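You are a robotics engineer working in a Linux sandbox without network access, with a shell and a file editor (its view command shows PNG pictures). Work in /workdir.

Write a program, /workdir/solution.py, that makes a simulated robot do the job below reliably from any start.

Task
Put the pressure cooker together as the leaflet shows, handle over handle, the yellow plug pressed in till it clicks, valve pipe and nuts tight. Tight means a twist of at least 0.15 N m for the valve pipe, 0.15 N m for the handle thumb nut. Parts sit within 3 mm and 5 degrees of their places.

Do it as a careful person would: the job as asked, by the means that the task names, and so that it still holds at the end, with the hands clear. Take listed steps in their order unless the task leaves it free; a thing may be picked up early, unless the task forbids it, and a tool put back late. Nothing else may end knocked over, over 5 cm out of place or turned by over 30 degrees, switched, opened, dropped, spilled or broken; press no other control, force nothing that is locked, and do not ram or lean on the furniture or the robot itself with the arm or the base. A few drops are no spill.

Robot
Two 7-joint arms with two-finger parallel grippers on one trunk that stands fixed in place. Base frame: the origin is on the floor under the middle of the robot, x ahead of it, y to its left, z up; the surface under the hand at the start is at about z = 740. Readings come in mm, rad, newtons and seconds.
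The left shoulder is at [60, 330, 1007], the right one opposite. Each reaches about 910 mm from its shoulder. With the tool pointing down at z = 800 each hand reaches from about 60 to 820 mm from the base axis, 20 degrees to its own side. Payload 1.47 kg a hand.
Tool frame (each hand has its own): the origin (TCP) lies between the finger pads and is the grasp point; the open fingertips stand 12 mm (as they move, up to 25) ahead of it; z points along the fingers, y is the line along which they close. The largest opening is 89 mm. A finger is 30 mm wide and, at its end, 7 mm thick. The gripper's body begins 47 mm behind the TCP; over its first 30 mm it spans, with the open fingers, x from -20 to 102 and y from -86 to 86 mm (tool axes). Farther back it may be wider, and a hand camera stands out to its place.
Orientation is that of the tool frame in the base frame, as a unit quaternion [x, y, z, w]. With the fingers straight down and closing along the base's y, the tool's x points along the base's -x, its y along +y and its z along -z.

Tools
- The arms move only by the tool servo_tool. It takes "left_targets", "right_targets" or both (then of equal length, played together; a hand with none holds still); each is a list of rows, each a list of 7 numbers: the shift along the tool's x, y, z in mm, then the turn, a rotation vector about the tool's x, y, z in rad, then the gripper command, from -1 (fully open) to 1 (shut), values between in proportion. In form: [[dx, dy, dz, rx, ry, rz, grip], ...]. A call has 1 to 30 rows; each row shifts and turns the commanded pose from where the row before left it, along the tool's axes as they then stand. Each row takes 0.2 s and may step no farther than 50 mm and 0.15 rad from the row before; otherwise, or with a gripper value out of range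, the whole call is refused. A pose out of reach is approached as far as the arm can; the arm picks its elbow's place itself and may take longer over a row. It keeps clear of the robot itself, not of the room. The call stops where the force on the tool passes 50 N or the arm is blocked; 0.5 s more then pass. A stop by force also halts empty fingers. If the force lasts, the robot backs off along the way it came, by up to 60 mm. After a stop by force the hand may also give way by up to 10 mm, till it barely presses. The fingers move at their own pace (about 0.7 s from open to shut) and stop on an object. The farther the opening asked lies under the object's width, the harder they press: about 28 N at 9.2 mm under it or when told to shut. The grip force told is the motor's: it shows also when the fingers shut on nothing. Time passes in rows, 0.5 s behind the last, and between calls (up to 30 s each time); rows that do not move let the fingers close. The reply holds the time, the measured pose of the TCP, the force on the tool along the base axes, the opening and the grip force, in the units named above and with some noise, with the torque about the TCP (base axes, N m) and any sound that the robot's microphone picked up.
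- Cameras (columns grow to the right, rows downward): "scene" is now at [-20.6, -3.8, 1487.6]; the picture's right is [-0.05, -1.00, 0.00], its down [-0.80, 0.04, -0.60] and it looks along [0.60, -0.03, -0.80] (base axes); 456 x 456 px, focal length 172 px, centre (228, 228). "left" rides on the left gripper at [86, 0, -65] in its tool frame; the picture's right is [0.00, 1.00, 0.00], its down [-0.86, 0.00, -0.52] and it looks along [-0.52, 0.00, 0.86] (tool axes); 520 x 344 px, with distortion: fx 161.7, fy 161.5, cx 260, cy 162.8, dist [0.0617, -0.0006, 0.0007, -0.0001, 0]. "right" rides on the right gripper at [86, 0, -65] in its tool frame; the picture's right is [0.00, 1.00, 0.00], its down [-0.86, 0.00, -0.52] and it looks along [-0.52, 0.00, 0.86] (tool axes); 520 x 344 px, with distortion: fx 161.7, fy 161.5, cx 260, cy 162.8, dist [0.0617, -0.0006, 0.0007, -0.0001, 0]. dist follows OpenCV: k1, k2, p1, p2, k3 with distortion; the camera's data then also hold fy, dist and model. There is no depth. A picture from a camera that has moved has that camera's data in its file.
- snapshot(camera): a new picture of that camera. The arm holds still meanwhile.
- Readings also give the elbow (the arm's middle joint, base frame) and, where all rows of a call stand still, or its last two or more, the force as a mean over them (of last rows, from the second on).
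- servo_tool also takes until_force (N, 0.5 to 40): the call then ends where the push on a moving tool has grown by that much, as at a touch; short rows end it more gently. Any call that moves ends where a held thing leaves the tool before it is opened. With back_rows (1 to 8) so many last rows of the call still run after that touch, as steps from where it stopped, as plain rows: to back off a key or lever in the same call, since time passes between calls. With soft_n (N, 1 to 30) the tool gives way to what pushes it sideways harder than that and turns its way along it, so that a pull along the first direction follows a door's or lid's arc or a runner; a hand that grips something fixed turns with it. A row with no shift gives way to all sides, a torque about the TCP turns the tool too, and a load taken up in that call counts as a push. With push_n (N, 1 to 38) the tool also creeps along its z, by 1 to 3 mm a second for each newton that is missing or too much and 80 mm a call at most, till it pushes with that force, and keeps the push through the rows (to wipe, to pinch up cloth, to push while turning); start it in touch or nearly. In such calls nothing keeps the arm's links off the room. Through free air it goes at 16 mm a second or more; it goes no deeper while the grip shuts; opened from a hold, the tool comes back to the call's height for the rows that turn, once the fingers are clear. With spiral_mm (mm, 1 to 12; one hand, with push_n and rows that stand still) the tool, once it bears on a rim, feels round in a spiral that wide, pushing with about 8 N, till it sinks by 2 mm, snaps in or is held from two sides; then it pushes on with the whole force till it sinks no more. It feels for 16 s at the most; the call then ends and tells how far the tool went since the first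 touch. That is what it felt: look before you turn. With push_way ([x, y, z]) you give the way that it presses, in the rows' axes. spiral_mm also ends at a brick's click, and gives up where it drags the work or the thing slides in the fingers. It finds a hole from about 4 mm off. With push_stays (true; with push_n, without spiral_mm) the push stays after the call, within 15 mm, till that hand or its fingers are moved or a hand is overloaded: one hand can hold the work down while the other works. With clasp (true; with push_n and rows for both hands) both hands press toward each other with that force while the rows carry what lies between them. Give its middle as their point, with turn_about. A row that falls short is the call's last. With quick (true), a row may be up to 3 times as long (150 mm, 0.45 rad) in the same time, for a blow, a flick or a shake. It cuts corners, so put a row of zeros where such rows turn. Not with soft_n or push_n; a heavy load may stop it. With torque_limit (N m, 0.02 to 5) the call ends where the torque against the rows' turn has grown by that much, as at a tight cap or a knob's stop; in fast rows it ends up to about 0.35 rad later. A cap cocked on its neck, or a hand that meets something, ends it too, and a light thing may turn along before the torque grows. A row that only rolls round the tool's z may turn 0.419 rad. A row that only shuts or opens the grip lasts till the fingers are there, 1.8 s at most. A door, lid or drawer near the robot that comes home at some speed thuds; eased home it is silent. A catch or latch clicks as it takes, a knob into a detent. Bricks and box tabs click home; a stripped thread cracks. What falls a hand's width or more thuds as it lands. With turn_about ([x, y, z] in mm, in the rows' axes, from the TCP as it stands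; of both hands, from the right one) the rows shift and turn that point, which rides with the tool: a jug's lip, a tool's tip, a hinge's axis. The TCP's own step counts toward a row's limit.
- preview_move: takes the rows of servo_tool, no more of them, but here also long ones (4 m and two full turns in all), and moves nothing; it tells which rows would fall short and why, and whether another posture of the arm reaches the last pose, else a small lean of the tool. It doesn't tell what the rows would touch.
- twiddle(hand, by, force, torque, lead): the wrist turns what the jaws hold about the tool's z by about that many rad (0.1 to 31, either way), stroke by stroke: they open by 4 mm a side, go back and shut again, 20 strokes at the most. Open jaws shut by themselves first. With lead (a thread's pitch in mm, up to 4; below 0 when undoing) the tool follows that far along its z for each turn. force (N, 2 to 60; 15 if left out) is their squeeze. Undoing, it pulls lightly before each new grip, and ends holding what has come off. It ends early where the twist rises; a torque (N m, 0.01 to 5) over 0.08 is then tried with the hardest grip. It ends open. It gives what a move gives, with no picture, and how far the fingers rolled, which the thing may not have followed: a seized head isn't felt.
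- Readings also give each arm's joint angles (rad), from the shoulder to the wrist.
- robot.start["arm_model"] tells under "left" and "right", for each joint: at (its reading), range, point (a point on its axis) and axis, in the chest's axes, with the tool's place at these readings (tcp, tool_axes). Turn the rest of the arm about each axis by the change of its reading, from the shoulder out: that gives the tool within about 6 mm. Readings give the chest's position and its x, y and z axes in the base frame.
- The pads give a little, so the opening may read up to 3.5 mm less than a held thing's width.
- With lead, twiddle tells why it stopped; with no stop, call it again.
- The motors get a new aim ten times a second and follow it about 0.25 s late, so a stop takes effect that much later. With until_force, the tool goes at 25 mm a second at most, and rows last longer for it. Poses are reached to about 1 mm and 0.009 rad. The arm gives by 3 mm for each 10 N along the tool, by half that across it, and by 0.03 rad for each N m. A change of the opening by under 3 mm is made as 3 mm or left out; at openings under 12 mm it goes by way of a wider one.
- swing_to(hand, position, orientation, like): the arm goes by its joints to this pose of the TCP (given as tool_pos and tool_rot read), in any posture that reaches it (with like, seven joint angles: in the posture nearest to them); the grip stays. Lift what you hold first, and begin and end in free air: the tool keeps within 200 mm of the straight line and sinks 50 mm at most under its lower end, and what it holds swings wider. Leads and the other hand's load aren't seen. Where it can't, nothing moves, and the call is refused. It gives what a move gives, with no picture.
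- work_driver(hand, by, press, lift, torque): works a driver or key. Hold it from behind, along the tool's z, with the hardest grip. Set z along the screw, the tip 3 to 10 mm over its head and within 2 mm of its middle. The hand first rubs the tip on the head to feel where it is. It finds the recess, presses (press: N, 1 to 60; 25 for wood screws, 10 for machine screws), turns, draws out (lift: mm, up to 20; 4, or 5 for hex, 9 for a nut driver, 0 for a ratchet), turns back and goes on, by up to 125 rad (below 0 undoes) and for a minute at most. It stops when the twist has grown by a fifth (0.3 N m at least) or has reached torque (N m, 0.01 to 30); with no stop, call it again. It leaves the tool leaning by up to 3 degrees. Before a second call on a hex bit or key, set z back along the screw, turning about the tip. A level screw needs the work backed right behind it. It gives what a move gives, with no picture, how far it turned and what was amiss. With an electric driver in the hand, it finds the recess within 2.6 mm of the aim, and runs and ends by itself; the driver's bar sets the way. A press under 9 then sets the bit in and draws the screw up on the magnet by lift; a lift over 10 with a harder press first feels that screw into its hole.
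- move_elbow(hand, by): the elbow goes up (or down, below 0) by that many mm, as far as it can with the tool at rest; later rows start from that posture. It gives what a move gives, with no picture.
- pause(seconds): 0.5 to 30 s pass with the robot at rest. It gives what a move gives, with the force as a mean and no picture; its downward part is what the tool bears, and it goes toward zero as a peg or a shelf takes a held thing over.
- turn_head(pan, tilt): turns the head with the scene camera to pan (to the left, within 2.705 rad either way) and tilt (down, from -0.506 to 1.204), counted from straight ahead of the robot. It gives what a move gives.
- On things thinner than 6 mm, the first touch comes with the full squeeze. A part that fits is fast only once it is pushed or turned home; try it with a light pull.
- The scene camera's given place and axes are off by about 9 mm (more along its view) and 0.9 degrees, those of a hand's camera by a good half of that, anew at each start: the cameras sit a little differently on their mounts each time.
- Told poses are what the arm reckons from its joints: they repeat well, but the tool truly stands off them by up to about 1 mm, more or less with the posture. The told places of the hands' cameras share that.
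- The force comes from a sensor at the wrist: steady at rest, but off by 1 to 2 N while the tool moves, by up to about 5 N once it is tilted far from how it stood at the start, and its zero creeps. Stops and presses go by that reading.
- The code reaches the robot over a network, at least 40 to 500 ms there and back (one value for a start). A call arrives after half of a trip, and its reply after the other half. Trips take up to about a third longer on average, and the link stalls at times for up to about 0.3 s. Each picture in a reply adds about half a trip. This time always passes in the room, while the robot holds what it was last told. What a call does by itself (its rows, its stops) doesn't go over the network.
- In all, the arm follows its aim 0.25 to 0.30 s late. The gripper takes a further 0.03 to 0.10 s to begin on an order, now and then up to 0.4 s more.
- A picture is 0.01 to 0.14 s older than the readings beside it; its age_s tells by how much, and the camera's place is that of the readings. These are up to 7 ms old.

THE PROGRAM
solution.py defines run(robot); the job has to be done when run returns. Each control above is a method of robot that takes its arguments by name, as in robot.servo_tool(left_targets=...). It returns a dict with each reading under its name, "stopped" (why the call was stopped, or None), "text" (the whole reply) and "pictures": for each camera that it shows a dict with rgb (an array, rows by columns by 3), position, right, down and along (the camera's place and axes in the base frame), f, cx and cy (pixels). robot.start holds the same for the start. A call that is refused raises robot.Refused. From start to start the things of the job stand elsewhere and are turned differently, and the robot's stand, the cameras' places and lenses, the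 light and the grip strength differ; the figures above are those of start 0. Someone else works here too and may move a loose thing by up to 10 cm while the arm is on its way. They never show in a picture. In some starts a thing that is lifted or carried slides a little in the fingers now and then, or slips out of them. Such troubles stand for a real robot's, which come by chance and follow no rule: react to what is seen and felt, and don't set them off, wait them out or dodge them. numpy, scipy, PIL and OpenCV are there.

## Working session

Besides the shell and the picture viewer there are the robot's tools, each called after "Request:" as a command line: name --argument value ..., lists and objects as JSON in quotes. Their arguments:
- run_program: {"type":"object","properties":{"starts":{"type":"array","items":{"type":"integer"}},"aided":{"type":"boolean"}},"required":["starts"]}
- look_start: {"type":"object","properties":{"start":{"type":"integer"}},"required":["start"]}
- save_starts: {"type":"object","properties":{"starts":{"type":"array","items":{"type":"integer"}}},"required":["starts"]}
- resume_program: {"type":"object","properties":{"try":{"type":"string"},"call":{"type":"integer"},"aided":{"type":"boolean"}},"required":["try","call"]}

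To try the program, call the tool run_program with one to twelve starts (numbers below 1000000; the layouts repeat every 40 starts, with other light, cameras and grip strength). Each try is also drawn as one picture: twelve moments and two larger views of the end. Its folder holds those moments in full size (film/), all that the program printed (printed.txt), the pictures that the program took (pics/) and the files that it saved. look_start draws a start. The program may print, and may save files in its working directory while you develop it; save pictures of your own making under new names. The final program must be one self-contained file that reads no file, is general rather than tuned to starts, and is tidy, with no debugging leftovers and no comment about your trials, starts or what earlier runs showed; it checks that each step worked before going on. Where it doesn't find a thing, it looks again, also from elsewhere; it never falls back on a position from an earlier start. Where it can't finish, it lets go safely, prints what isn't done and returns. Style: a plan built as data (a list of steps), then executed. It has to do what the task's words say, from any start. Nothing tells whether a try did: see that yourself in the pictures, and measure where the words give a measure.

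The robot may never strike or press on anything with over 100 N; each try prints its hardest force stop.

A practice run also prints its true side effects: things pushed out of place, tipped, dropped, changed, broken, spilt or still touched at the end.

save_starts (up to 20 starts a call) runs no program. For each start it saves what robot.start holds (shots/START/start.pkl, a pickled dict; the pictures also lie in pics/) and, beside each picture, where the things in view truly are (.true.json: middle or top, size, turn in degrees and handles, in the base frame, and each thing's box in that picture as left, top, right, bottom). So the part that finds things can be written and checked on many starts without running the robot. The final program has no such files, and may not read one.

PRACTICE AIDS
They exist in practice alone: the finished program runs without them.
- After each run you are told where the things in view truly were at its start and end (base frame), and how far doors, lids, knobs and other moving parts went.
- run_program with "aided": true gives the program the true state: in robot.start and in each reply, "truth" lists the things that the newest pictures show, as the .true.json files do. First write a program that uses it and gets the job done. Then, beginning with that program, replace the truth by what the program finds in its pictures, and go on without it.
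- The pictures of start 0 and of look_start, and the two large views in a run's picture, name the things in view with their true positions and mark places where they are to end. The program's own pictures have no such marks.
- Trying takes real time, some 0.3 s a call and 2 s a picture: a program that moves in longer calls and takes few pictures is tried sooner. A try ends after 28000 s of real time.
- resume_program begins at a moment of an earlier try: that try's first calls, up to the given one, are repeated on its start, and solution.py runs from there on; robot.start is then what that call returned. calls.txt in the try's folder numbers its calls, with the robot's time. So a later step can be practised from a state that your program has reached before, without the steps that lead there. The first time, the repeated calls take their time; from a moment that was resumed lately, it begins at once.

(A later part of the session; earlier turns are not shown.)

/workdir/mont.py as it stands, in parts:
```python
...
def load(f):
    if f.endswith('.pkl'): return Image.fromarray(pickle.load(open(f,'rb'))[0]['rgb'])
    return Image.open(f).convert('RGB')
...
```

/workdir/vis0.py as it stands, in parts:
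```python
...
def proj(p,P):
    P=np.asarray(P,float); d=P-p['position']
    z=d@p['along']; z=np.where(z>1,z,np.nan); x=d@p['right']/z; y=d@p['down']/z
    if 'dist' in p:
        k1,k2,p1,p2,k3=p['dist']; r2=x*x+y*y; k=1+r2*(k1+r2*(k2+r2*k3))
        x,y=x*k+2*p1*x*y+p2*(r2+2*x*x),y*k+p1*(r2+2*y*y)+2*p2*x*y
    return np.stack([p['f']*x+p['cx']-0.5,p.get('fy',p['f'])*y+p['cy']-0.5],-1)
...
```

View /workdir/tmp/m.png

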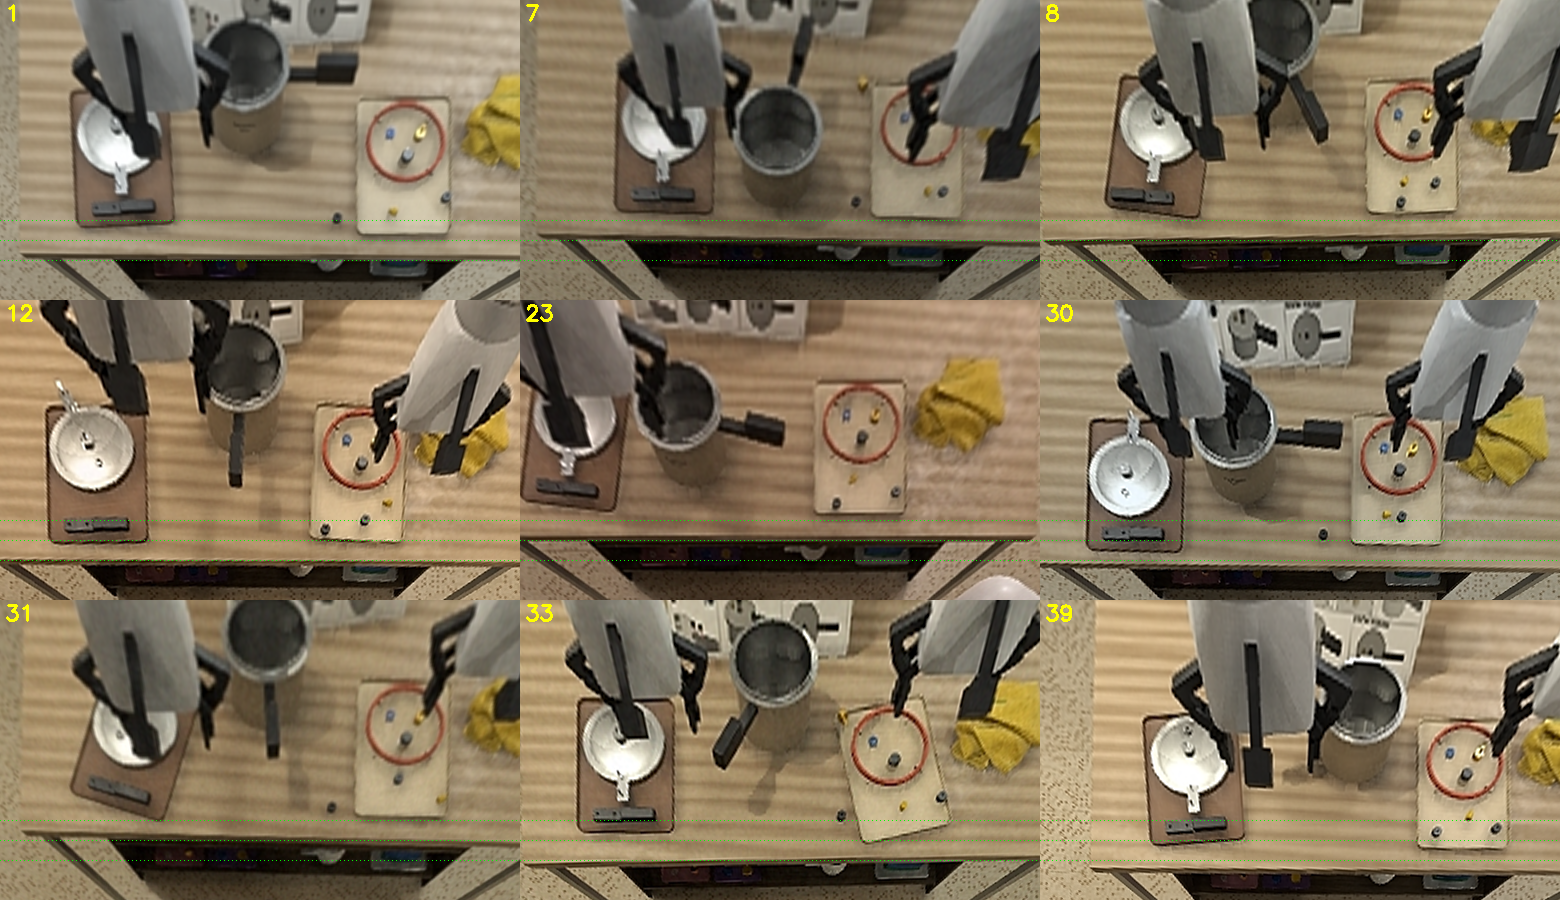

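```bash
cd /workdir; mkdir -p src; cat > src/a_head.py <<'E'
"""Assemble the pressure cooker as its leaflet shows.

Lengths are in mm, forces in N, angles in rad unless a name says otherwise.
"""
from collections import namedtuple
from dataclasses import dataclass, field

import cv2
import numpy as np
from scipy.optimize import least_squares
from scipy.spatial.transform import Rotation

# ---------------------------------------------------------------- geometry

X, Y, Z = np.eye(3)
rad = np.radians
norm = np.linalg.norm


def vec(*values):
    return np.array(values, float)


def unit(v):
    return v / np.maximum(norm(v, axis=-1, keepdims=True), 1e-9)


def turn(rotvec):
    return Rotation.from_rotvec(rotvec).as_matrix()


def rotvec(matrix):
    return Rotation.from_matrix(matrix).as_rotvec()


def wrap(angle):
    return (angle + np.pi) % (2 * np.pi) - np.pi


def heading(v):
    return float(np.arctan2(v[1], v[0]))


def toward(angle):
    return vec(np.cos(angle), np.sin(angle), 0)


class Pose:
    """A rigid placement: origin p and axes R."""

    def __init__(self, p=(0, 0, 0), R=np.eye(3)):
        self.p, self.R = np.array(p, float), np.array(R, float)

    def __matmul__(self, other):
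        if isinstance(other, Pose):
            return Pose(self.p + self.R @ other.p, self.R @ other.R)
        return self.p + np.asarray(other, float) @ self.R.T

    def inverse(self):
        return Pose(-self.R.T @ self.p, self.R.T)

    def shifted(self, by):
        return Pose(self.p + by, self.R)

    def nudged(self, by):
        """The pose moved by a shift and a rotation vector in its own axes."""
        return self @ Pose(by[:3], turn(by[3:]))

    @property
    def yaw(self):
        return heading(self.R[:, 0])

    @property
    def tilt(self):
        return float(np.arccos(np.clip(self.R[2, 2], -1, 1)))


def upright(p, yaw=0.0):
    return Pose(p, turn(Z * yaw))

E
cat > src/b_solids.py <<'E'

# ---------------------------------------------------------------- solids

class Tube(namedtuple("Tube", "inner outer low high x", defaults=(0.0,))):
    """An upright tube or rod, with its axis at (x, 0)."""

    def holds(self, pts, skin):
        r = np.hypot(pts[..., 0] - self.x, pts[..., 1])
        return ((r < self.outer - skin) & (r > self.inner + (skin if self.inner else -1))
                & (pts[..., 2] > self.low + skin) & (pts[..., 2] < self.high - skin))

    def edges(self, eye):
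        """Points and tangents of its circles and of its outline as seen from eye."""
        centre, found = X * self.x, []
        for r in filter(None, (self.inner, self.outer)):
            a = np.linspace(0, 2 * np.pi, int(np.clip(4 * r, 20, 120)), endpoint=False)
            out = np.stack([np.cos(a), np.sin(a), 0 * a], 1)
            found += [(centre + r * out + Z * z, np.cross(Z, out)) for z in (self.low, self.high)]
        gap = norm((eye - centre)[:2])
        if gap > 1.2 * self.outer:
            for side in (-1, 1):
                foot = centre + self.outer * toward(heading(eye - centre) + side * np.arccos(self.outer / gap))
                found.append(segment(foot + Z * self.low, foot + Z * self.high))
        return found


class Box(namedtuple("Box", "x0 x1 y0 y1 low high")):
    def holds(self, pts, skin):
        lo, hi = np.array(self[::2]) + skin, np.array(self[1::2]) - skin
        return ((pts > lo) & (pts < hi)).all(-1)

    def edges(self, eye):
        xs, ys, zs = self[:2], self[2:4], self[4:]
        return ([segment(vec(xs[0], y, z), vec(xs[1], y, z)) for y in ys for z in zs]
                + [segment(vec(x, ys[0], z), vec(x, ys[1], z)) for x in xs for z in zs]
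                + [segment(vec(x, y, zs[0]), vec(x, y, zs[1])) for x in xs for y in ys])


def segment(a, b):
    n = int(np.clip(norm(b - a) / 1.6, 1, 24))
    share = (np.arange(n)[:, None] + 0.5) / n
    return a + share * (b - a), np.tile(unit(b - a), (n, 1))


def hidden(solids, pts, eye):
    """Which of the points the solids hide from eye; all in the solids' own frame."""
    steps = np.cumsum(np.r_[0.7, np.linspace(0.5, 4, 45)])
    along = pts[:, None] + unit(eye - pts)[:, None] * steps[:, None]
    return np.any([solid.holds(along, 0.12).any(1) for solid in solids], 0)

E
cat > src/c_view.py <<'E'

# ---------------------------------------------------------------- pictures

def sample(image, uv, how=cv2.INTER_LINEAR):
    """The image's values at the pixel places uv, of any shape; zero outside."""
    flat = np.nan_to_num(uv, nan=-99).astype(np.float32).reshape(-1, 2)
    count = len(flat)
    flat = np.concatenate([flat, np.zeros((-count % 1024, 2), np.float32)]).reshape(-1, 1024, 2)
    got = cv2.remap(image, flat, None, how)
    return got.reshape(-1, *image.shape[2:])[:count].reshape(*uv.shape[:-1], *image.shape[2:])


class View:
    """One picture with its camera. mount corrects the told pose of the camera."""

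    def __init__(self, picture, mount=np.zeros(6), opening=None):
        axes = np.stack([picture[key] for key in ("right", "down", "along")], 1)
        self.told = Pose(picture["position"], Rotation.from_matrix(axes).as_matrix())
        self.camera = self.told.nudged(mount)
        self.focal = vec(picture["f"], picture.get("fy", picture["f"]))
        self.centre = vec(picture["cx"], picture["cy"]) - 0.5
        self.dist = picture.get("dist", np.zeros(5))
        self.rgb = picture["rgb"].astype(np.float32)
        self.opening = opening
        self.free = np.ones(self.rgb.shape[:2], np.float32)
        self.free[:3] = self.free[-3:] = self.free[:, :3] = self.free[:, -3:] = 0

    def project(self, pts, camera=None):
        local = (camera or self.camera).inverse() @ pts
        depth = np.where(local[..., 2] > 5, local[..., 2], np.nan)
        x, y = local[..., 0] / depth, local[..., 1] / depth
        k1, k2, p1, p2, k3 = self.dist
        r2 = np.minimum(x * x + y * y, 8)
        k = 1 + r2 * (k1 + r2 * (k2 + r2 * k3))
        bent = np.stack([x * k + 2 * p1 * x * y + p2 * (r2 + 2 * x * x),
                         y * k + 2 * p2 * x * y + p1 * (r2 + 2 * y * y)], -1)
        return bent * self.focal + self.centre

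    def outline(self, solids, pose, others=()):
        """The edges of the solids at pose that show here: points and tangents in their own frame."""
        eye = pose.inverse() @ self.camera.p
        pts, tangents = map(np.concatenate, zip(*[e for solid in solids for e in solid.edges(eye)]))
        keep = ~hidden(solids, pts, eye) & (sample(self.free, self.project(pose @ pts)) > 0.99)
        for cover, where in others:
            back = where.inverse()
            keep &= ~hidden(cover, back @ (pose @ pts), back @ self.camera.p)
        return pts[keep], tangents[keep]

    def normals(self, pose, pts, tangents, camera=None):
        uv = self.project(pose @ pts, camera)
        along = unit(self.project(pose @ (pts + 0.2 * tangents), camera) - uv)
        return uv, along[:, ::-1] * (1, -1)

    def snap(self, uv, normals, reach):
        """The clearest edge along each normal within reach pixels: its offset and its strength."""
        offsets = np.arange(-reach - 0.5, reach + 0.51, 0.25)
        across = uv[:, None] + normals[:, None] * offsets[:, None]
        side = normals[:, None, ::-1] * (0.7, -0.7)
        profile = sum(sample(self.rgb, across + k * side, cv2.INTER_CUBIC) for k in (-1, 0, 1)) / 3
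        slope = norm(profile[:, 4:] - profile[:, :-4], axis=-1)
        offsets = offsets[2:-2]
        peaks = (slope[:, 1:-1] >= slope[:, :-2]) & (slope[:, 1:-1] > slope[:, 2:])
        merit = peaks * np.sqrt(slope[:, 1:-1]) * np.exp(-0.5 * (offsets[1:-1] / reach) ** 2)
        best, rows = merit.argmax(1) + 1, np.arange(len(uv))
        a, b, c = (slope[rows, best + k] for k in (-1, 0, 1))
        fine = np.clip(0.5 * (a - c) / np.minimum(a - 2 * b + c, -1e-6), -0.5, 0.5)
        return offsets[best] + 0.25 * fine, b * peaks.any(1)

E
cat > dev.py <<'E'
import glob,pickle,json,sys,os
for f in sorted(glob.glob('/workdir/src/[a-z]_*.py')): exec(compile(open(f).read(),f,'exec'))
from PIL import Image
np.set_printoptions(precision=2,suppress=True,linewidth=160)
def pic(path):
    if path.endswith('.pkl'): return pickle.load(open(path,'rb'))[0]
    d=json.load(open(path[:-4]+'.json')); d={k:(np.array(v) if isinstance(v,list) else v) for k,v in d.items()}
    d['rgb']=np.array(Image.open(path).convert('RGB')); return d
def draw(view,items,centre=None,half=None,size=600,gain=1.0,flip=True):
    """items: list of (solids,pose[,others]) or arrays of 3D points"""
    P=[]
    for it in items:
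        if isinstance(it,np.ndarray): P.append(view.project(it.reshape(-1,3)))
        else:
            pts,_=view.outline(*it); P.append(view.project(it[1]@pts))
    A=np.concatenate(P) if P else np.zeros((0,2))
    if centre is None: c=(np.nanmin(A,0)+np.nanmax(A,0))/2
    else: c=view.project(np.array(centre,float)) if len(centre)==3 else np.array(centre,float)
    if half is None: half=np.nanmax(np.abs(A-c))*1.15+4
    s=size/(2*half)*(-1 if flip else 1)
    M=np.array([[s,0,size/2-s*c[0]],[0,s,size/2-s*c[1]]])
    im=np.clip(255*(np.clip(cv2.warpAffine(view.rgb,M,(size,size),flags=cv2.INTER_CUBIC),0,255)/255)**(1/gain),0,255).astype(np.uint8)
    for k,a in enumerate(P):
        for q in a:
            if np.isfinite(q).all(): cv2.circle(im,tuple(np.round((M[:,:2]@q+M[:,2])*16).astype(int).clip(-99999,99999).tolist()),18,[(0,255,0),(255,0,255),(0,255,255)][k%3],-1,cv2.LINE_AA,4)
    return im
def sheet(ims,cols,out='/workdir/tmp/m.png'):
    h=max(i.shape[0] for i in ims); w=max(i.shape[1] for i in ims)
    W=np.zeros((h*((len(ims)+cols-1)//cols),w*cols,3),np.uint8)
    for i,im in enumerate(ims): W[(i//cols)*h:(i//cols)*h+im.shape[0],(i%cols)*w:(i%cols)*w+im.shape[1]]=im
    Image.fromarray(W).save(out)
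def gfit(pics,model,x0,reaches=(4,3,2,1.5,1.5),prior=None,mount=None,verbose=True):
    """model(x)->list of (solids,pose); mount(x)->6 vector. shapes may depend on x."""
    x=np.array(x0,float)
    for reach in reaches:
        obs=[]
        for p in pics:
            v=View(p,mount(x))
            for k,(solids,pose) in enumerate(model(x)):
                eye=pose.inverse()@v.camera.p
                pts,tg=map(np.concatenate,zip(*[e for s in solids for e in s.edges(eye)]))
                keep=~hidden(solids,pts,eye)&(sample(v.free,v.project(pose@pts))>.99)
                if keep.sum()<3: continue
                uv,n=v.normals(pose,pts[keep],tg[keep]); off,st=v.snap(uv,n,reach)
                J=[]
                for i in range(len(x)):
                    y=x.copy(); y[i]+=1e-4; s2,p2=model(y)[k]
                    q=np.concatenate([e[0] for s in s2 for e in s.edges(eye)])
                    J.append(((v.project(p2@q[keep],v.told.nudged(mount(y)))-uv)*n).sum(1)/1e-4 if len(q)==len(pts) else np.zeros(len(uv)))
                obs.append((np.array(J).T,off,np.sqrt(st/(st+25))))
        J,off,w=map(np.concatenate,zip(*obs)); ok=np.isfinite(J).all(1); J,off,w=J[ok],off[ok],w[ok]
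        pr=np.array(prior,float)
        r=least_squares(lambda d:np.r_[w*(J@d-off),(x+d-x0)/pr*.3],np.zeros(len(x)),loss='cauchy',f_scale=reach/6)
        x=x+r.x
    if verbose: print('n',len(off),'med',np.median(np.abs(J@r.x-off)).round(2))
    return x
E
cat > tmp/t1.py <<'E'
exec(open('/workdir/dev.py').read())
pics=[pic(f'runs/006_start0/a{i}.pkl') for i in (0,1,2,3,4,5,7,8,9,11)]
model=lambda x:[([Tube(x[8],x[9],0,8)],upright((x[6],x[7],752)))]
x=gfit(pics,model,[0,0,0,0,0,0,663,-367,83.6,93.4],reaches=(10,8,6,4,3,2,1.5,1.5),prior=[5,5,5,.01,.01,.01,.5,.5,2,1],mount=lambda x:x[:6])
print(x,np.degrees(x[3:6])); np.save('tmp/mr.npy',x[:6])
sheet([draw(View(pics[i],x[:6]),model(x),size=600) for i in (1,3,5)],3)
E
python3 tmp/t1.py
```

```text
n 3152 med 0.63
[  -2.09   -0.32    2.6     0.01    0.03   -0.    663.1  -367.03   86.64   93.65] [ 0.58  1.5  -0.02]
```

View /workdir/tmp/m.png

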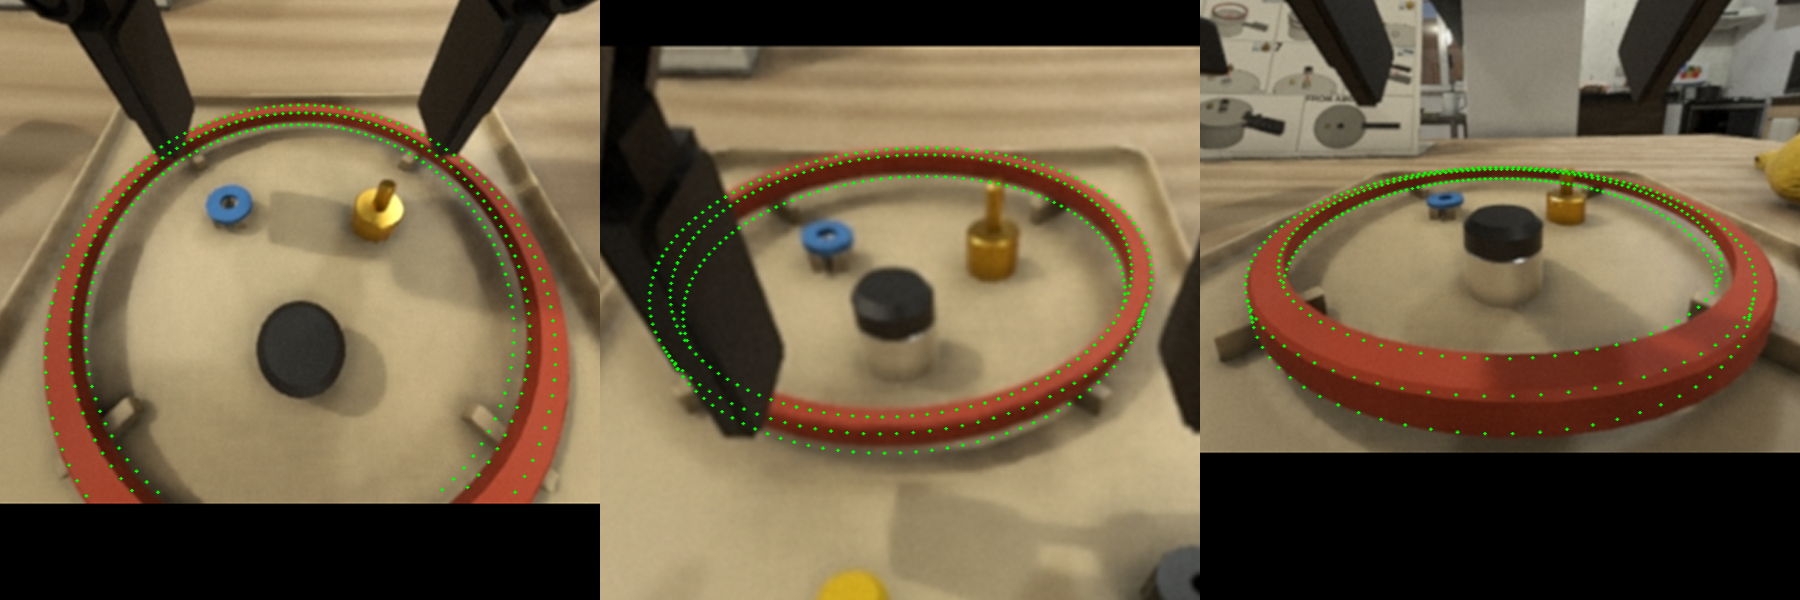

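```bash
cd /workdir; cat >> src/c_view.py <<'E'
    def rays(self, uv):
        """Unit rays through the pixel places, in the camera's axes."""
        bent = (uv - self.centre) / self.focal
        flat = cv2.undistortPointsIter(bent.reshape(-1, 1, 2), np.eye(3), np.asarray(self.dist, float), None, None,
                                       (cv2.TERM_CRITERIA_COUNT, 30, 0)).reshape(-1, 2)
        return unit(np.c_[flat, np.ones(len(flat))])

    def on_level(self, uv, z):
        """Where the rays through the pixel places meet the height z."""
        rays = self.rays(uv) @ self.camera.R.T
        return self.camera.p + rays * ((z - self.camera.p[2]) / np.minimum(rays[:, 2:], -1e-3))

E
cat > tmp/t1.py <<'E'
exec(open('/workdir/dev.py').read())
def red_contour(v):
    rgb=cv2.GaussianBlur(v.rgb,(0,0),0.7); r,g,b=rgb.transpose(2,0,1)
    red=(r-g-np.maximum(g-b,0))/(r+12)
    m=(red>0.2).astype(np.uint8)
    cs,_=cv2.findContours(m,cv2.RETR_LIST,cv2.CHAIN_APPROX_NONE)
    uv=np.concatenate([c[::2,0] for c in cs if len(c)>40]).astype(float)
    s=cv2.GaussianBlur(m.astype(np.float32),(0,0),1.5)
    n=-unit(np.stack([sample(cv2.Sobel(s,-1,1,0),uv),sample(cv2.Sobel(s,-1,0,1),uv)],1))
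    off,st=v.snap(uv+.7*n,n,1.5); uv=uv+(off[:,None]+.7)*n
    out=sample(v.rgb,uv+2.5*n).sum(1); ins=sample(v.rgb,uv-1.5*n).sum(1)
    return uv[(sample(v.free,uv)>.99)&(out>ins*1.1)&(st>8)]
def graze(cam,rays,c,rin,rout,h,rc):
    d=rays@cam.R.T; o=cam.p-c
    res=[]
    rr=[np.hypot(*(o+d*((z-o[2])/np.minimum(d[:,2:],-1e-2)))[:,:2].T) for z in (rc,h-rc)]
    slope=np.hypot(1,(rr[1]-rr[0])/(h-2*rc))
    gap=np.maximum(np.minimum(*rr)-(rout-rc),(rin+rc)-np.maximum(*rr))/slope-rc
    return gap/((c[2]+h/2-cam.p[2])/np.minimum(d[:,2],-1e-2))*160
if __name__=='__main__':
    pics=[pic(f'runs/006_start0/a{i}.pkl') for i in (0,1,2,3,4,5,7,8,9,11)]
    V=[View(p) for p in pics]; RR=[]
    for v in V:
        uv=red_contour(v); P=v.on_level(uv,756); RR.append(v.rays(uv[np.abs(np.hypot(*(P[:,:2]-[663,-367]).T)-88)<30]))
    def res(x): return [graze(v.told.nudged(x[:6]),r,vec(x[6],x[7],752),x[8],x[9],x[10],x[11]) for v,r in zip(V,RR)]
    x=[0,0,0,0,0,0,663,-367,83.6,93.4,8,1]
    for fs in (3,.3):
        x=least_squares(lambda x:np.concatenate(res(x)),x,loss='cauchy',f_scale=fs,x_scale='jac').x
        print(x,np.degrees(x[3:6]),[(len(r),np.median(np.abs(r)).round(2).item()) for r in res(x)])
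    np.save('tmp/mr.npy',x[:6])
    sheet([draw(View(pics[i],x[:6]),[([Tube(x[8],x[9],0,8)],upright((x[6],x[7],752)))],size=600) for i in (1,3,5)],3)
E
python3 tmp/t1.py
```

```text
[   3.06   -3.24    4.9     0.      0.01    0.01  661.54 -366.37   84.28   94.04    9.28    4.83] [0.02 0.55 0.34] [(283, 0.33), (463, 0.29), (449, 0.34), (237, 0.32), (276, 0.42), (472, 0.77), (243, 0.2), (211, 0.14), (230, 0.15), (212, 0.21)]
[   7.82   -3.42    5.08    0.      0.01    0.01  661.41 -361.38   85.19   93.58    8.06    2.46] [0.07 0.59 0.36] [(283, 0.16), (463, 0.1), (449, 0.09), (237, 0.15), (276, 0.37), (472, 0.37), (243, 0.23), (211, 0.17), (230, 0.14), (212, 0.24)]
```

```bash
cd /workdir; cat > src/m_arm.py <<'E'

# ---------------------------------------------------------------- arms

TABLE = 740.0
TRAY = TABLE + 4
FULL_OPENING = 88.8
CAMERA = vec(86, 0, -65)
DOWN = np.diag([-1.0, 1.0, -1.0])
SHOULDERS = {"left": vec(60, 330, 1007), "right": vec(60, -330, 1007)}


class Trouble(Exception):
    """A step did not go as it should."""


def tip_length(opening):
    """How far the fingertips stand ahead of the TCP at this opening."""
    return float(np.interp(opening, [0, 11, 22, 36, 53, 71, 89], [24.5, 25.2, 25.1, 24.4, 22.3, 18.3, 12.3]))


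def pointing_down(yaw):
    """Tool axes with the fingers down and the camera looking toward yaw."""
    return turn(Z * yaw) @ DOWN


class Arm:
    """One arm: its readings, the pose last commanded, and moves in base coordinates."""

    def __init__(self, robot, readings, side):
        self.robot, self.readings, self.side = robot, readings, side
        self.shoulder = SHOULDERS[side]
        self.aim, self.grip = self.tool, -1.0
        self.mount = np.zeros(6)

    def read(self, name):
        return np.array(self.readings[f"{self.side}_{name}"], float)

    @property
    def tool(self):
        return Pose(self.read("tool_pos"), Rotation.from_quat(self.read("tool_rot")).as_matrix())

    @property
    def opening(self):
        return float(self.read("gripper_width"))

    def call(self, name, **options):
        reply = getattr(self.robot, name)(**options)
        self.readings.update(reply)
        return reply

    def bearing(self, p):
        return heading(p - self.shoulder)

    def roll(self, pose):
        """The last joint's angle at this pose, from the middle of its range, with the elbow up."""
        return wrap(self.bearing(pose.p) - heading(pose.R[:, 1]) - np.pi / 2)

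    def slack(self, pose):
        """How far the arm is from being stretched out at this pose."""
        axis = pose.R[:, 2]
        wrist = pose.p - 247 * axis - self.shoulder
        return 648 - norm(wrist - 76 * unit(wrist - axis * (wrist @ axis)))

    def way_to(self, goal, step, angle=0.14):
        """Poses along the straight way to goal, rolling the way that the last joint allows."""
        start = self.aim
        normal = np.cross(start.R[:, 2], goal.R[:, 2])
        swing = unit(normal) * np.arctan2(norm(normal), start.R[:, 2] @ goal.R[:, 2])
        twist = heading((start.R.T @ turn(-swing) @ goal.R)[:, 0])
        joint = self.read("joint angles")[6] * (1 if self.side == "right" else -1)
        wanted = self.roll(goal) - joint - wrap(self.bearing(goal.p) - self.bearing(start.p))
        twist = wanted + wrap(twist - wanted)
        count = int(np.ceil(max(norm(goal.p - start.p) / step, np.hypot(norm(swing), twist) / angle, 1)))
        return [Pose(start.p + s * (goal.p - start.p), turn(s * swing) @ start.R @ turn(Z * s * twist))
                for s in np.arange(1, count + 1) / count]

    def follow(self, poses, **options):
        """Go through the poses, one row each. Returns the last reply."""
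        for first in range(0, len(poses), 30):
            rows = []
            for pose in poses[first:first + 30]:
                change, self.aim = self.aim.inverse() @ pose, pose
                rows.append([float(v) for v in (*change.p, *rotvec(change.R), self.grip)])
            reply = self.call("servo_tool", **{f"{self.side}_targets": rows}, **options)
            if reply["stopped"] or options or norm(self.tool.p - self.aim.p) > 4:
                self.aim = self.tool
            else:
                off = self.aim.inverse() @ self.tool
                self.aim = self.aim.nudged(0.25 * np.r_[off.p, rotvec(off.R)])
            if reply["stopped"]:
                break
        return reply

    def move(self, *goals, step=45.0):
        """Go through free air by way of the goals."""
        start, poses = self.aim, []
        for goal in goals:
            poses += self.way_to(goal, step)
            self.aim = goal
        self.aim = start
        reply = self.follow(poses)
        if reply["stopped"] or norm(self.tool.p - goals[-1].p) > 6:
            raise Trouble(f"the {self.side} arm did not get through: {reply['stopped'] or 'it fell short'}")

    def set_opening(self, opening):
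        self.grip = float(np.clip(1 - 2 * opening / FULL_OPENING, -1, 1))
        return self.follow([self.aim])

    def look(self):
        picture = self.robot.snapshot(camera=self.side)["pictures"][self.side]
        return View(picture, self.mount, self.opening)

E
cat > src/dbg.py <<'E'

import pickle, re
np.set_printoptions(precision=1,suppress=True,linewidth=160)
SHORT={'small pressure cooker pot':'pot','lid gasket':'gasket','small pressure cooker lid':'lid','valve washer':'washer','valve weight':'weight','lid handle':'handle','safety plug':'plug','valve pipe':'pipe','handle thumb nut':'nut'}
def truths(r,only=None):
    return {SHORT[t['name']]+('2' if t['name']=='handle thumb nut' and any(u['name']==t['name'] for u in r['truth'][:i]) else ''):(t['centre'],t['yaw'],t['tilt']) for i,t in enumerate(r.get('truth',[])) if t['name'] in SHORT and (only is None or SHORT[t['name']] in only)}
def say(arm,tag,r=None):
    extra=''
    if r is not None:
        extra=' | '.join(l for l in r['text'].split('\n') if not re.match(r'(t:|left_|right_|chest|head pan|left joints|right joints)',l))[:420]
    print(tag,'t',arm.readings['t'],arm.tool.p,'F',arm.read('force'),'T',list(arm.readings[arm.side+'_wrist_torque']),'w',arm.opening,'gf',arm.read('grip_force'),'j7',arm.read('joint angles')[6],extra)
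def keep(arm,name,only=()):
    r=arm.robot.snapshot(camera=arm.side); p=dict(r['pictures'][arm.side]); p['opening']=arm.opening
    pickle.dump((p,r.get('truth')),open(name+'.pkl','wb'))
    if only: print(name,truths(r,only))
    return truths(r) if 'truth' in r else None
E
cat > build.sh <<'E'
#!/bin/bash
# usage: build.sh [test file]
cd /workdir; cat src/[a-z]_*.py > solution.py; if [ -n "$1" ]; then cat src/dbg.py "$1" >> solution.py; fi; python3 -m py_compile solution.py
E
chmod +x build.sh
cat > tmp/x1.py <<'E'
def run(robot):
    rd=dict(robot.start); L=Arm(robot,rd,'left'); R=Arm(robot,rd,'right')
    L.move(Pose((400,420,1020),pointing_down(rad(120))))
    c=vec(565.2,-38,0); a=rad(-27)
    g=rad(-120)
    G=Pose(c+87*toward(g)+Z*867,pointing_down(g-np.pi/2))
    print('roll',R.roll(G),R.slack(G))
    R.set_opening(60); R.move(G.shifted(Z*120)); say(R,'above'); R.move(G,step=25); 
    say(R,'grip',R.set_opening(0))
    R.move(G.shifted(Z*8),step=3); say(R,'lift',R.call('pause',seconds=.5)); keep(R,'lift',['pot'])
    R.move(G,step=3)
    P0=upright(c,a); rel=P0.inverse()@G
    poses=[upright(c+s*(vec(530,0,0)-c),a+s*rad(-150))@rel for s in np.linspace(0,1,41)[1:]]
    for k in range(4):
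        say(R,'drag',R.follow(poses[k*10:k*10+10]))
    keep(R,'dragged',['pot'])
    R.set_opening(60); R.move(R.aim.shifted(Z*100)); R.set_opening(89)
    i=0
    for yaw in (-70,-130,-190,-250,-290):
        Q=pointing_down(rad(yaw))
        for z,back in ((880,20),(960,60)):
            R.move(Pose(vec(663,-367,z)-back*toward(rad(yaw))-Q@CAMERA,Q)); keep(R,f'c{i}'); i+=1
        say(R,f'yaw {yaw} roll {R.roll(R.aim):.2f}')
E
./build.sh tmp/x1.py
```

```text
(no output)
```

Request:
run_program --starts '[0]' --aided true

```text
start 0: the program ran to its end; ended at 78 s after 38 calls; force stops 0; side effects: none; picture: runs/008_start0/film.png
truly, at the start (base frame, mm): small pressure cooker pot middle [628.0, -70.0, 805.0], turned -27.0 degrees; lid gasket middle [663.0, -367.0, 756.0], turned -91.0 degrees; small pressure cooker lid middle [660.0, 296.0, 767.0], turned -179.0 degrees; valve washer middle [688.0, -333.0, 753.0], turned -91.0 degrees; valve weight middle [623.0, -367.0, 757.0], turned -91.0 degrees; lid handle middle [509.0, 292.0, 753.0], turned -89.0 degrees; safety plug middle [513.0, -365.0, 754.0], turned -91.0 degrees; valve pipe middle [682.0, -402.0, 759.0], turned -91.0 degrees; handle thumb nut middle [463.0, -350.0, 752.0], turned -119.0 degrees; handle thumb nut middle [518.0, -444.0, 752.0], turned -27.0 degrees; beige tray middle [613.0, -366.0, 746.0], turned -91.0 degrees; brown tray middle [634.0, 295.0, 746.0], turned -89.0 degrees
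truly, at the end (base frame, mm): small pressure cooker pot middle [470.0, -16.0, 805.0], turned -163.0 degrees; lid gasket middle [663.0, -367.0, 756.0], turned -91.0 degrees; small pressure cooker lid middle [660.0, 296.0, 767.0], turned -179.0 degrees; valve washer middle [688.0, -333.0, 753.0], turned -91.0 degrees; valve weight middle [623.0, -367.0, 757.0], turned -91.0 degrees; lid handle middle [509.0, 292.0, 753.0], turned -89.0 degrees; safety plug middle [513.0, -365.0, 754.0], turned -91.0 degrees; valve pipe middle [682.0, -402.0, 759.0], turned -91.0 degrees; handle thumb nut middle [463.0, -350.0, 752.0], turned -119.0 degrees; handle thumb nut middle [518.0, -444.0, 752.0], turned -27.0 degrees; beige tray middle [613.0, -366.0, 746.0], turned -91.0 degrees; yellow t-shirt middle [711.0, -651.0, 762.0], its own corners (two of the hem, then the upper outer ends) [[661.0, -674.0, 743.0], [715.0, -645.0, 742.0], [744.0, -712.0, 741.0], [668.0, -536.0, 741.0]], the middle of its top edge [757.0, -615.0, 742.0], 22% lying open; brown tray middle [634.0, 295.0, 746.0], turned -89.0 degrees
roll 0.9623506249077272 200.99817160376506
above t 11.8 [ 521.9 -113.4  987.2] F [ 0.1 -0.3 -0.3] T [0.03, 0.01, -0.01] w 59.9 gf 0.0 j7 0.602 
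grip t 15.5 [ 521.2 -112.8  867.6] F [0.  1.7 0.3] T [-0.01, 0.01, 0.15] w 14.3 gf 27.7 j7 0.492 
lift t 18.8 [ 522.  -113.5  873.9] F [ 0.4 -0.5 -4.6] T [-0.09, 0.32, -0.07] w 14.3 gf 28.5 j7 0.51 
lift {'pot': ([627.0, -74.0, 806.0], -28.0, 3)}
drag t 23.9 [475.6 -62.  867.3] F [-0.6 -1.3  1.1] T [-0.21, -0.05, -0.02] w 14.3 gf 27.8 j7 1.21 
drag t 26.8 [462.8   3.  867.4] F [ 0.1 -1.7  0. ] T [-0.18, 0.05, 0.03] w 14.3 gf 27.9 j7 1.922 
drag t 29.8 [486.2  59.8 867.7] F [ 0.1 -2.4 -0.1] T [0.13, 0.13, 0.02] w 14.3 gf 28.1 j7 2.648 
drag t 32.4 [515.5  83.4 867.7] F [ 0.8 -0.1 -0.2] T [0.06, 0.08, 0.07] w 14.3 gf 28.3 j7 3.06 right hand out of reach, approached as far as the arm can: row 8 (row 8: joint 7 at its end (1 is at the shoulder); short by 5.0 mm and 0.07 rad)
dragged {'pot': ([466.0, -20.0, 805.0], -166.0, 1)}
yaw -70 roll -2.02 t 54.6 [ 671.3 -392.   894.3] F [-0.2 -0.2  0. ] T [0.03, -0.03, -0.01] w 88.5 gf 0.1 j7 -2.552 
yaw -130 roll -0.97 t 60.2 [ 645.3 -388.   894.7] F [ 0.  -0.7 -0.1] T [0.08, 0.0, -0.02] w 88.5 gf 0.1 j7 -1.578 
yaw -190 roll 0.12 t 65.6 [ 637.5 -362.3  894.4] F [-0.2 -0.6 -0.1] T [0.09, -0.04, -0.01] w 88.5 gf 0.0 j7 -0.525 
yaw -250 roll 1.20 t 71.7 [ 653.7 -341.4  894.3] F [ 0.  -0.2  0.1] T [0.03, 0.0, -0.01] w 88.5 gf 0.0 j7 0.572 
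yaw -290 roll 1.90 t 77.4 [ 670.9 -342.5  894.9] F [ 0.1  0.1 -0.4] T [-0.02, 0.04, -0.01] w 88.5 gf 0.0 j7 1.292
```

```bash
cd /workdir; cat > tmp/t2.py <<'E'
exec(open('/workdir/tmp/t1.py').read().split("if __name__")[0])
def prep(pics):
    V=[View(p) for p in pics]; RR=[]
    for v in V:
        uv=red_contour(v); P=v.on_level(uv,756); RR.append(v.rays(uv[np.abs(np.hypot(*(P[:,:2]-[663,-367]).T)-88)<30]))
    return V,RR
A=[pic(f'runs/006_start0/a{i}.pkl') for i in (0,1,2,3,4,5,7,8,9,11)]
C=[pic(f'runs/008_start0/c{i}.pkl') for i in range(10)]
for name,pics in (('all',A+C),('C',C),('C3',[C[i] for i in (0,5,8)]),('C3b',[C[i] for i in (2,5,6)])):
    V,RR=prep(pics)
    for rc in (0.5,1.5,2.5):
        def res(x): return [graze(v.told.nudged(x[:6]),r,vec(x[6],x[7],752),x[8],x[9],8,rc) for v,r in zip(V,RR)]
        x=[0,0,0,0,0,0,663,-367,83.6,93.4]
        for fs in (3,.3):
            r=least_squares(lambda x:np.concatenate(res(x)),x,loss='cauchy',f_scale=fs,x_scale=[1,1,1,.005,.005,.005,1,1,1,1]); x=r.x
        print(name,rc,x[[0,1,2,6,7,8,9]],np.degrees(x[3:6]),round(r.cost,1),np.array([np.median(np.abs(r)) for r in res(x)]) if rc==1.5 and name=='all' else '')
        if name=='all' and rc==1.5: np.save('tmp/mr.npy',x[:6])
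E
python3 tmp/t2.py
```

```text
all 0.5 [   3.81   -3.2     5.55  662.65 -364.78   86.42   93.11] [0.02 0.65 0.22] 301.2 
all 1.5 [   3.91   -3.24    5.72  662.6  -364.75   85.88   93.45] [0.02 0.62 0.21] 282.5 [0.25 0.49 0.99 0.39 0.52 0.72 0.37 0.09 0.2  0.24 0.45 0.16 0.24 0.18 0.23 0.12 0.13 0.21 0.16 0.26]
all 2.5 [   3.91   -3.29    5.85  662.6  -364.71   85.39   93.81] [0.01 0.61 0.21] 278.7 
C 0.5 [   3.85   -3.42    5.55  662.86 -364.36   86.58   93.09] [-0.01  0.59  0.11] 86.5 
C 1.5 [   3.45   -3.31    5.75  662.84 -364.4    86.01   93.44] [0.02 0.57 0.44] 69.5 
C 2.5 [   3.39   -3.2     5.88  662.81 -364.44   85.51   93.85] [0.06 0.58 0.48] 64.1 
C3 0.5 [   3.25   -3.22    5.78  662.92 -364.64   86.58   92.98] [ 0.08  0.94 -0.33] 19.4 
C3 1.5 [   3.25   -3.13    6.6   662.91 -364.66   85.59   92.94] [ 0.2   0.96 -0.39] 14.4 
C3 2.5 [   2.73   -3.03    7.02  662.91 -364.69   84.89   93.16] [ 0.26  0.97 -0.05] 11.3 
C3b 0.5 [   2.87   -3.31    5.18  662.89 -364.34   86.85   93.27] [-0.03  0.66  0.65] 19.8 
C3b 1.5 [   2.92   -3.21    6.04  662.88 -364.38   85.83   93.19] [0.1  0.7  0.53] 14.9 
C3b 2.5 [   2.55   -3.07    6.5   662.88 -364.42   85.11   93.39] [0.18 0.7  0.78] 11.7 
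```

```bash
cd /workdir; cat > tmp/t3.py <<'E'
exec(open('/workdir/tmp/t2.py').read().split("for name")[0])
m=np.load('tmp/mr.npy')
V,RR=prep(A+C)
for i,(v,r) in enumerate(zip(V,RR)):
    cam=v.told.nudged(m)
    def f(x):
        c=vec(*x[:3]); T=Pose(c,turn([x[3],x[4],0]))
        return graze(T.inverse()@cam,r,np.zeros(3),x[5],x[6],8,2)
    s=least_squares(f,[663,-365,752,0,0,85.7,93.6],loss='cauchy',f_scale=.3,x_scale=[1,1,1,.01,.01,1,1]); x=s.x
    s2=least_squares(lambda x:f(np.r_[x,0,0,85.7,93.6]),[663,-365,752],loss='cauchy',f_scale=.3)
    print(i,x[[0,1,2,5,6]],np.degrees(x[3:5]),np.median(np.abs(s.fun)).round(2),'|',s2.x,np.median(np.abs(s2.fun)).round(2))
E
python3 tmp/t3.py; grep -c . runs/008_start0/calls.txt; tail -4 runs/008_start0/calls.txt; cat runs/008_start0/pics/03*_right.json | cut -c1-100 | head -3
```

```text
0 [ 683.05 -371.15  711.16  102.92  112.69] [ 0.09 -0.02] 0.08 | [ 662.28 -365.37  751.41] 0.11
1 [ 670.47 -365.35  735.84   98.29  108.09] [0.07 0.14] 0.05 | [ 662.28 -365.21  751.41] 0.11
2 [ 664.43 -365.35  745.54   90.3    98.9 ] [-0.2   1.64] 0.05 | [ 661.94 -365.49  751.27] 0.08
3 [ 670.   -363.89  747.74   87.41   97.34] [ 0.03 -0.18] 0.12 | [ 662.37 -364.69  751.4 ] 0.09
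4 [ 681.66 -366.02  740.93   91.91  102.43] [-0.13 -0.53] 0.15 | [ 662.73 -365.87  751.97] 0.29
5 [ 626.07 -365.55  766.62   60.97   66.71] [-0.16 -0.54] 0.11 | [ 662.64 -365.82  751.72] 0.33
6 [ 761.82 -366.82  633.39  127.02  140.65] [-0.01 -0.15] 0.08 | [ 662.66 -366.03  751.87] 0.16
7 [ 662.54 -365.26  752.03   84.83   93.84] [-0.27  0.1 ] 0.06 | [ 662.94 -365.86  751.24] 0.18
8 [ 664.64 -375.33  744.97   87.88   97.25] [-0.28  0.4 ] 0.09 | [ 662.76 -365.98  751.55] 0.15
9 [ 806.34 -366.18  582.43  144.24  160.49] [ 0.23 -0.23] 0.09 | [ 662.5  -364.4   751.48] 0.19
10 [ 666.39 -373.8   693.22  127.66  141.62] [0.14 0.22] 0.06 | [ 663.35 -364.43  752.45] 0.08
11 [ 667.96 -380.19  698.63  108.68  119.38] [0.2  0.16] 0.05 | [ 662.83 -365.13  752.16] 0.07
12 [ 658.97 -368.22  720.85  108.29  119.46] [ 0.62 -0.07] 0.06 | [ 663.17 -364.49  752.36] 0.08
13 [ 652.86 -374.86  703.61  106.58  117.  ] [ 0.2  -0.19] 0.05 | [ 663.09 -364.5   752.24] 0.06
14 [ 655.64 -362.09  711.95  114.3   126.37] [ 0.46 -0.34] 0.05 | [ 662.93 -364.54  752.14] 0.08
15 [ 649.22 -361.44  708.9   104.22  114.41] [ 0.41 -0.22] 0.06 | [ 662.44 -364.62  752.09] 0.08
16 [ 659.87 -353.04  689.7   130.1   144.36] [ 0.47 -0.17] 0.05 | [ 662.52 -364.35  751.99] 0.08
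17 [ 657.72 -350.63  704.79  106.08  116.44] [ 0.27 -0.19] 0.05 | [ 662.26 -364.72  752.43] 0.09
18 [ 667.58 -353.68  689.37  130.54  144.94] [ 0.2  -0.08] 0.05 | [ 662.54 -364.4   752.14] 0.08
19 [ 670.96 -342.5   676.78  117.86  129.63] [ 0.28 -0.07] 0.06 | [ 662.18 -364.49  752.24] 0.1
38
35 75.3 s servo_tool
36 75.8 s snapshot
37 77.4 s servo_tool
38 77.8 s snapshot
{"position": [640.7, -311.7, 959.9], "right": [0.941, 0.3382, 0.0008], "down": [0.2893, -0.8062, 0.5
```

```bash
cd /workdir; cat > tmp/x1.py <<'E'
def run(robot):
    rd=dict(robot.start); L=Arm(robot,rd,'left'); R=Arm(robot,rd,'right')
    def cam(A,at,z,back,yaw,pitch,name):
        Q=pointing_down(rad(yaw))@turn(Y*rad(pitch))
        P=Pose(vec(*at,z)-back*toward(rad(yaw))-Q@CAMERA,Q)
        A.move(P); keep(A,name)
    L.move(Pose((520,296,1000),pointing_down(rad(90))))
    lid=(683.5,296.4); br=(570,294); hd=(509,292)
    cam(L,lid,900,30,90,0,'l0'); cam(L,br,880,20,90,0,'l1'); cam(L,hd,870,20,90,0,'l2')
    cam(L,lid,900,30,170,0,'l3'); cam(L,br,880,20,170,0,'l4'); cam(L,hd,870,20,170,0,'l5')
    cam(L,lid,900,30,270,0,'l6'); cam(L,br,880,20,270,0,'l7')
    cam(L,br,870,90,270,-45,'l8'); cam(L,br,800,100,270,-55,'l9'); cam(L,(690,296),815,125,270,-55,'l10')
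    cam(L,(600,296),1000,0,270,0,'l11')
    L.move(Pose((400,420,1020),pointing_down(rad(180))))
    pot=(565,-36)
    R.move(Pose((520,-200,1040),pointing_down(rad(-90))))
    cam(R,pot,1000,20,-90,0,'p0'); cam(R,pot,1000,20,-180,0,'p1'); cam(R,pot,1000,20,-270,0,'p2')
    cam(R,pot,900,180,-270,-45,'p3'); cam(R,(600,-36),870,190,-270,-55,'p4')
    cam(R,(680,-100),1000,60,-270,0,'p5'); cam(R,(680,-100),880,130,-280,-50,'p6')
E
./build.sh tmp/x1.py
```

```text
(no output)
```

Request:
run_program --starts '[0]'

```text
start 0: the program ran to its end; ended at 69 s after 41 calls; force stops 0; side effects: none; picture: runs/009_start0/film.png
truly, at the start (base frame, mm): small pressure cooker pot middle [628.0, -70.0, 805.0], turned -27.0 degrees; lid gasket middle [663.0, -367.0, 756.0], turned -91.0 degrees; small pressure cooker lid middle [660.0, 296.0, 767.0], turned -179.0 degrees; valve washer middle [688.0, -333.0, 753.0], turned -91.0 degrees; valve weight middle [623.0, -367.0, 757.0], turned -91.0 degrees; lid handle middle [509.0, 292.0, 753.0], turned -89.0 degrees; safety plug middle [513.0, -365.0, 754.0], turned -91.0 degrees; valve pipe middle [682.0, -402.0, 759.0], turned -91.0 degrees; handle thumb nut middle [463.0, -350.0, 752.0], turned -119.0 degrees; handle thumb nut middle [518.0, -444.0, 752.0], turned -27.0 degrees; beige tray middle [613.0, -366.0, 746.0], turned -91.0 degrees; brown tray middle [634.0, 295.0, 746.0], turned -89.0 degrees
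truly, at the end (base frame, mm): small pressure cooker pot middle [628.0, -70.0, 805.0], turned -27.0 degrees; lid gasket middle [663.0, -367.0, 756.0], turned -91.0 degrees; small pressure cooker lid middle [660.0, 296.0, 767.0], turned -179.0 degrees; lid handle middle [509.0, 292.0, 753.0], turned -89.0 degrees; valve pipe middle [682.0, -402.0, 759.0], turned -91.0 degrees; beige tray middle [613.0, -366.0, 746.0], turned -91.0 degrees; cooker leaflet middle [995.0, -30.0, 873.0], turned -85.0 degrees; brown tray middle [634.0, 295.0, 746.0], turned -89.0 degrees
```

```bash
cd /workdir; cat > tmp/t4.py <<'E'
exec(open('/workdir/dev.py').read())
P=[pic(f'runs/009_start0/l{i}.pkl') for i in range(12)]
m=np.zeros(6); m[:3]=[0,-3,-3]
ims=[]
for i,c,h in ((9,(575,294,765),110),(10,(700,296,775),70),(8,(575,294,765),75),(4,(570,294,765),80)):
    ims.append(draw(View(P[i],m),[],centre=c,half=h,size=640,gain=1.3))
mr=np.load('tmp/mr.npy')
ims.append(draw(View(pic('runs/009_start0/p4.pkl'),mr),[],centre=(630,-70,850),half=130,size=640,gain=1.3))
ims.append(draw(View(pic('runs/009_start0/p6.pkl'),mr),[],centre=(700,-105,850),half=130,size=640,gain=1.5))
sheet(ims,3)
E
python3 tmp/t4.py
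```

```text
(no output)
```

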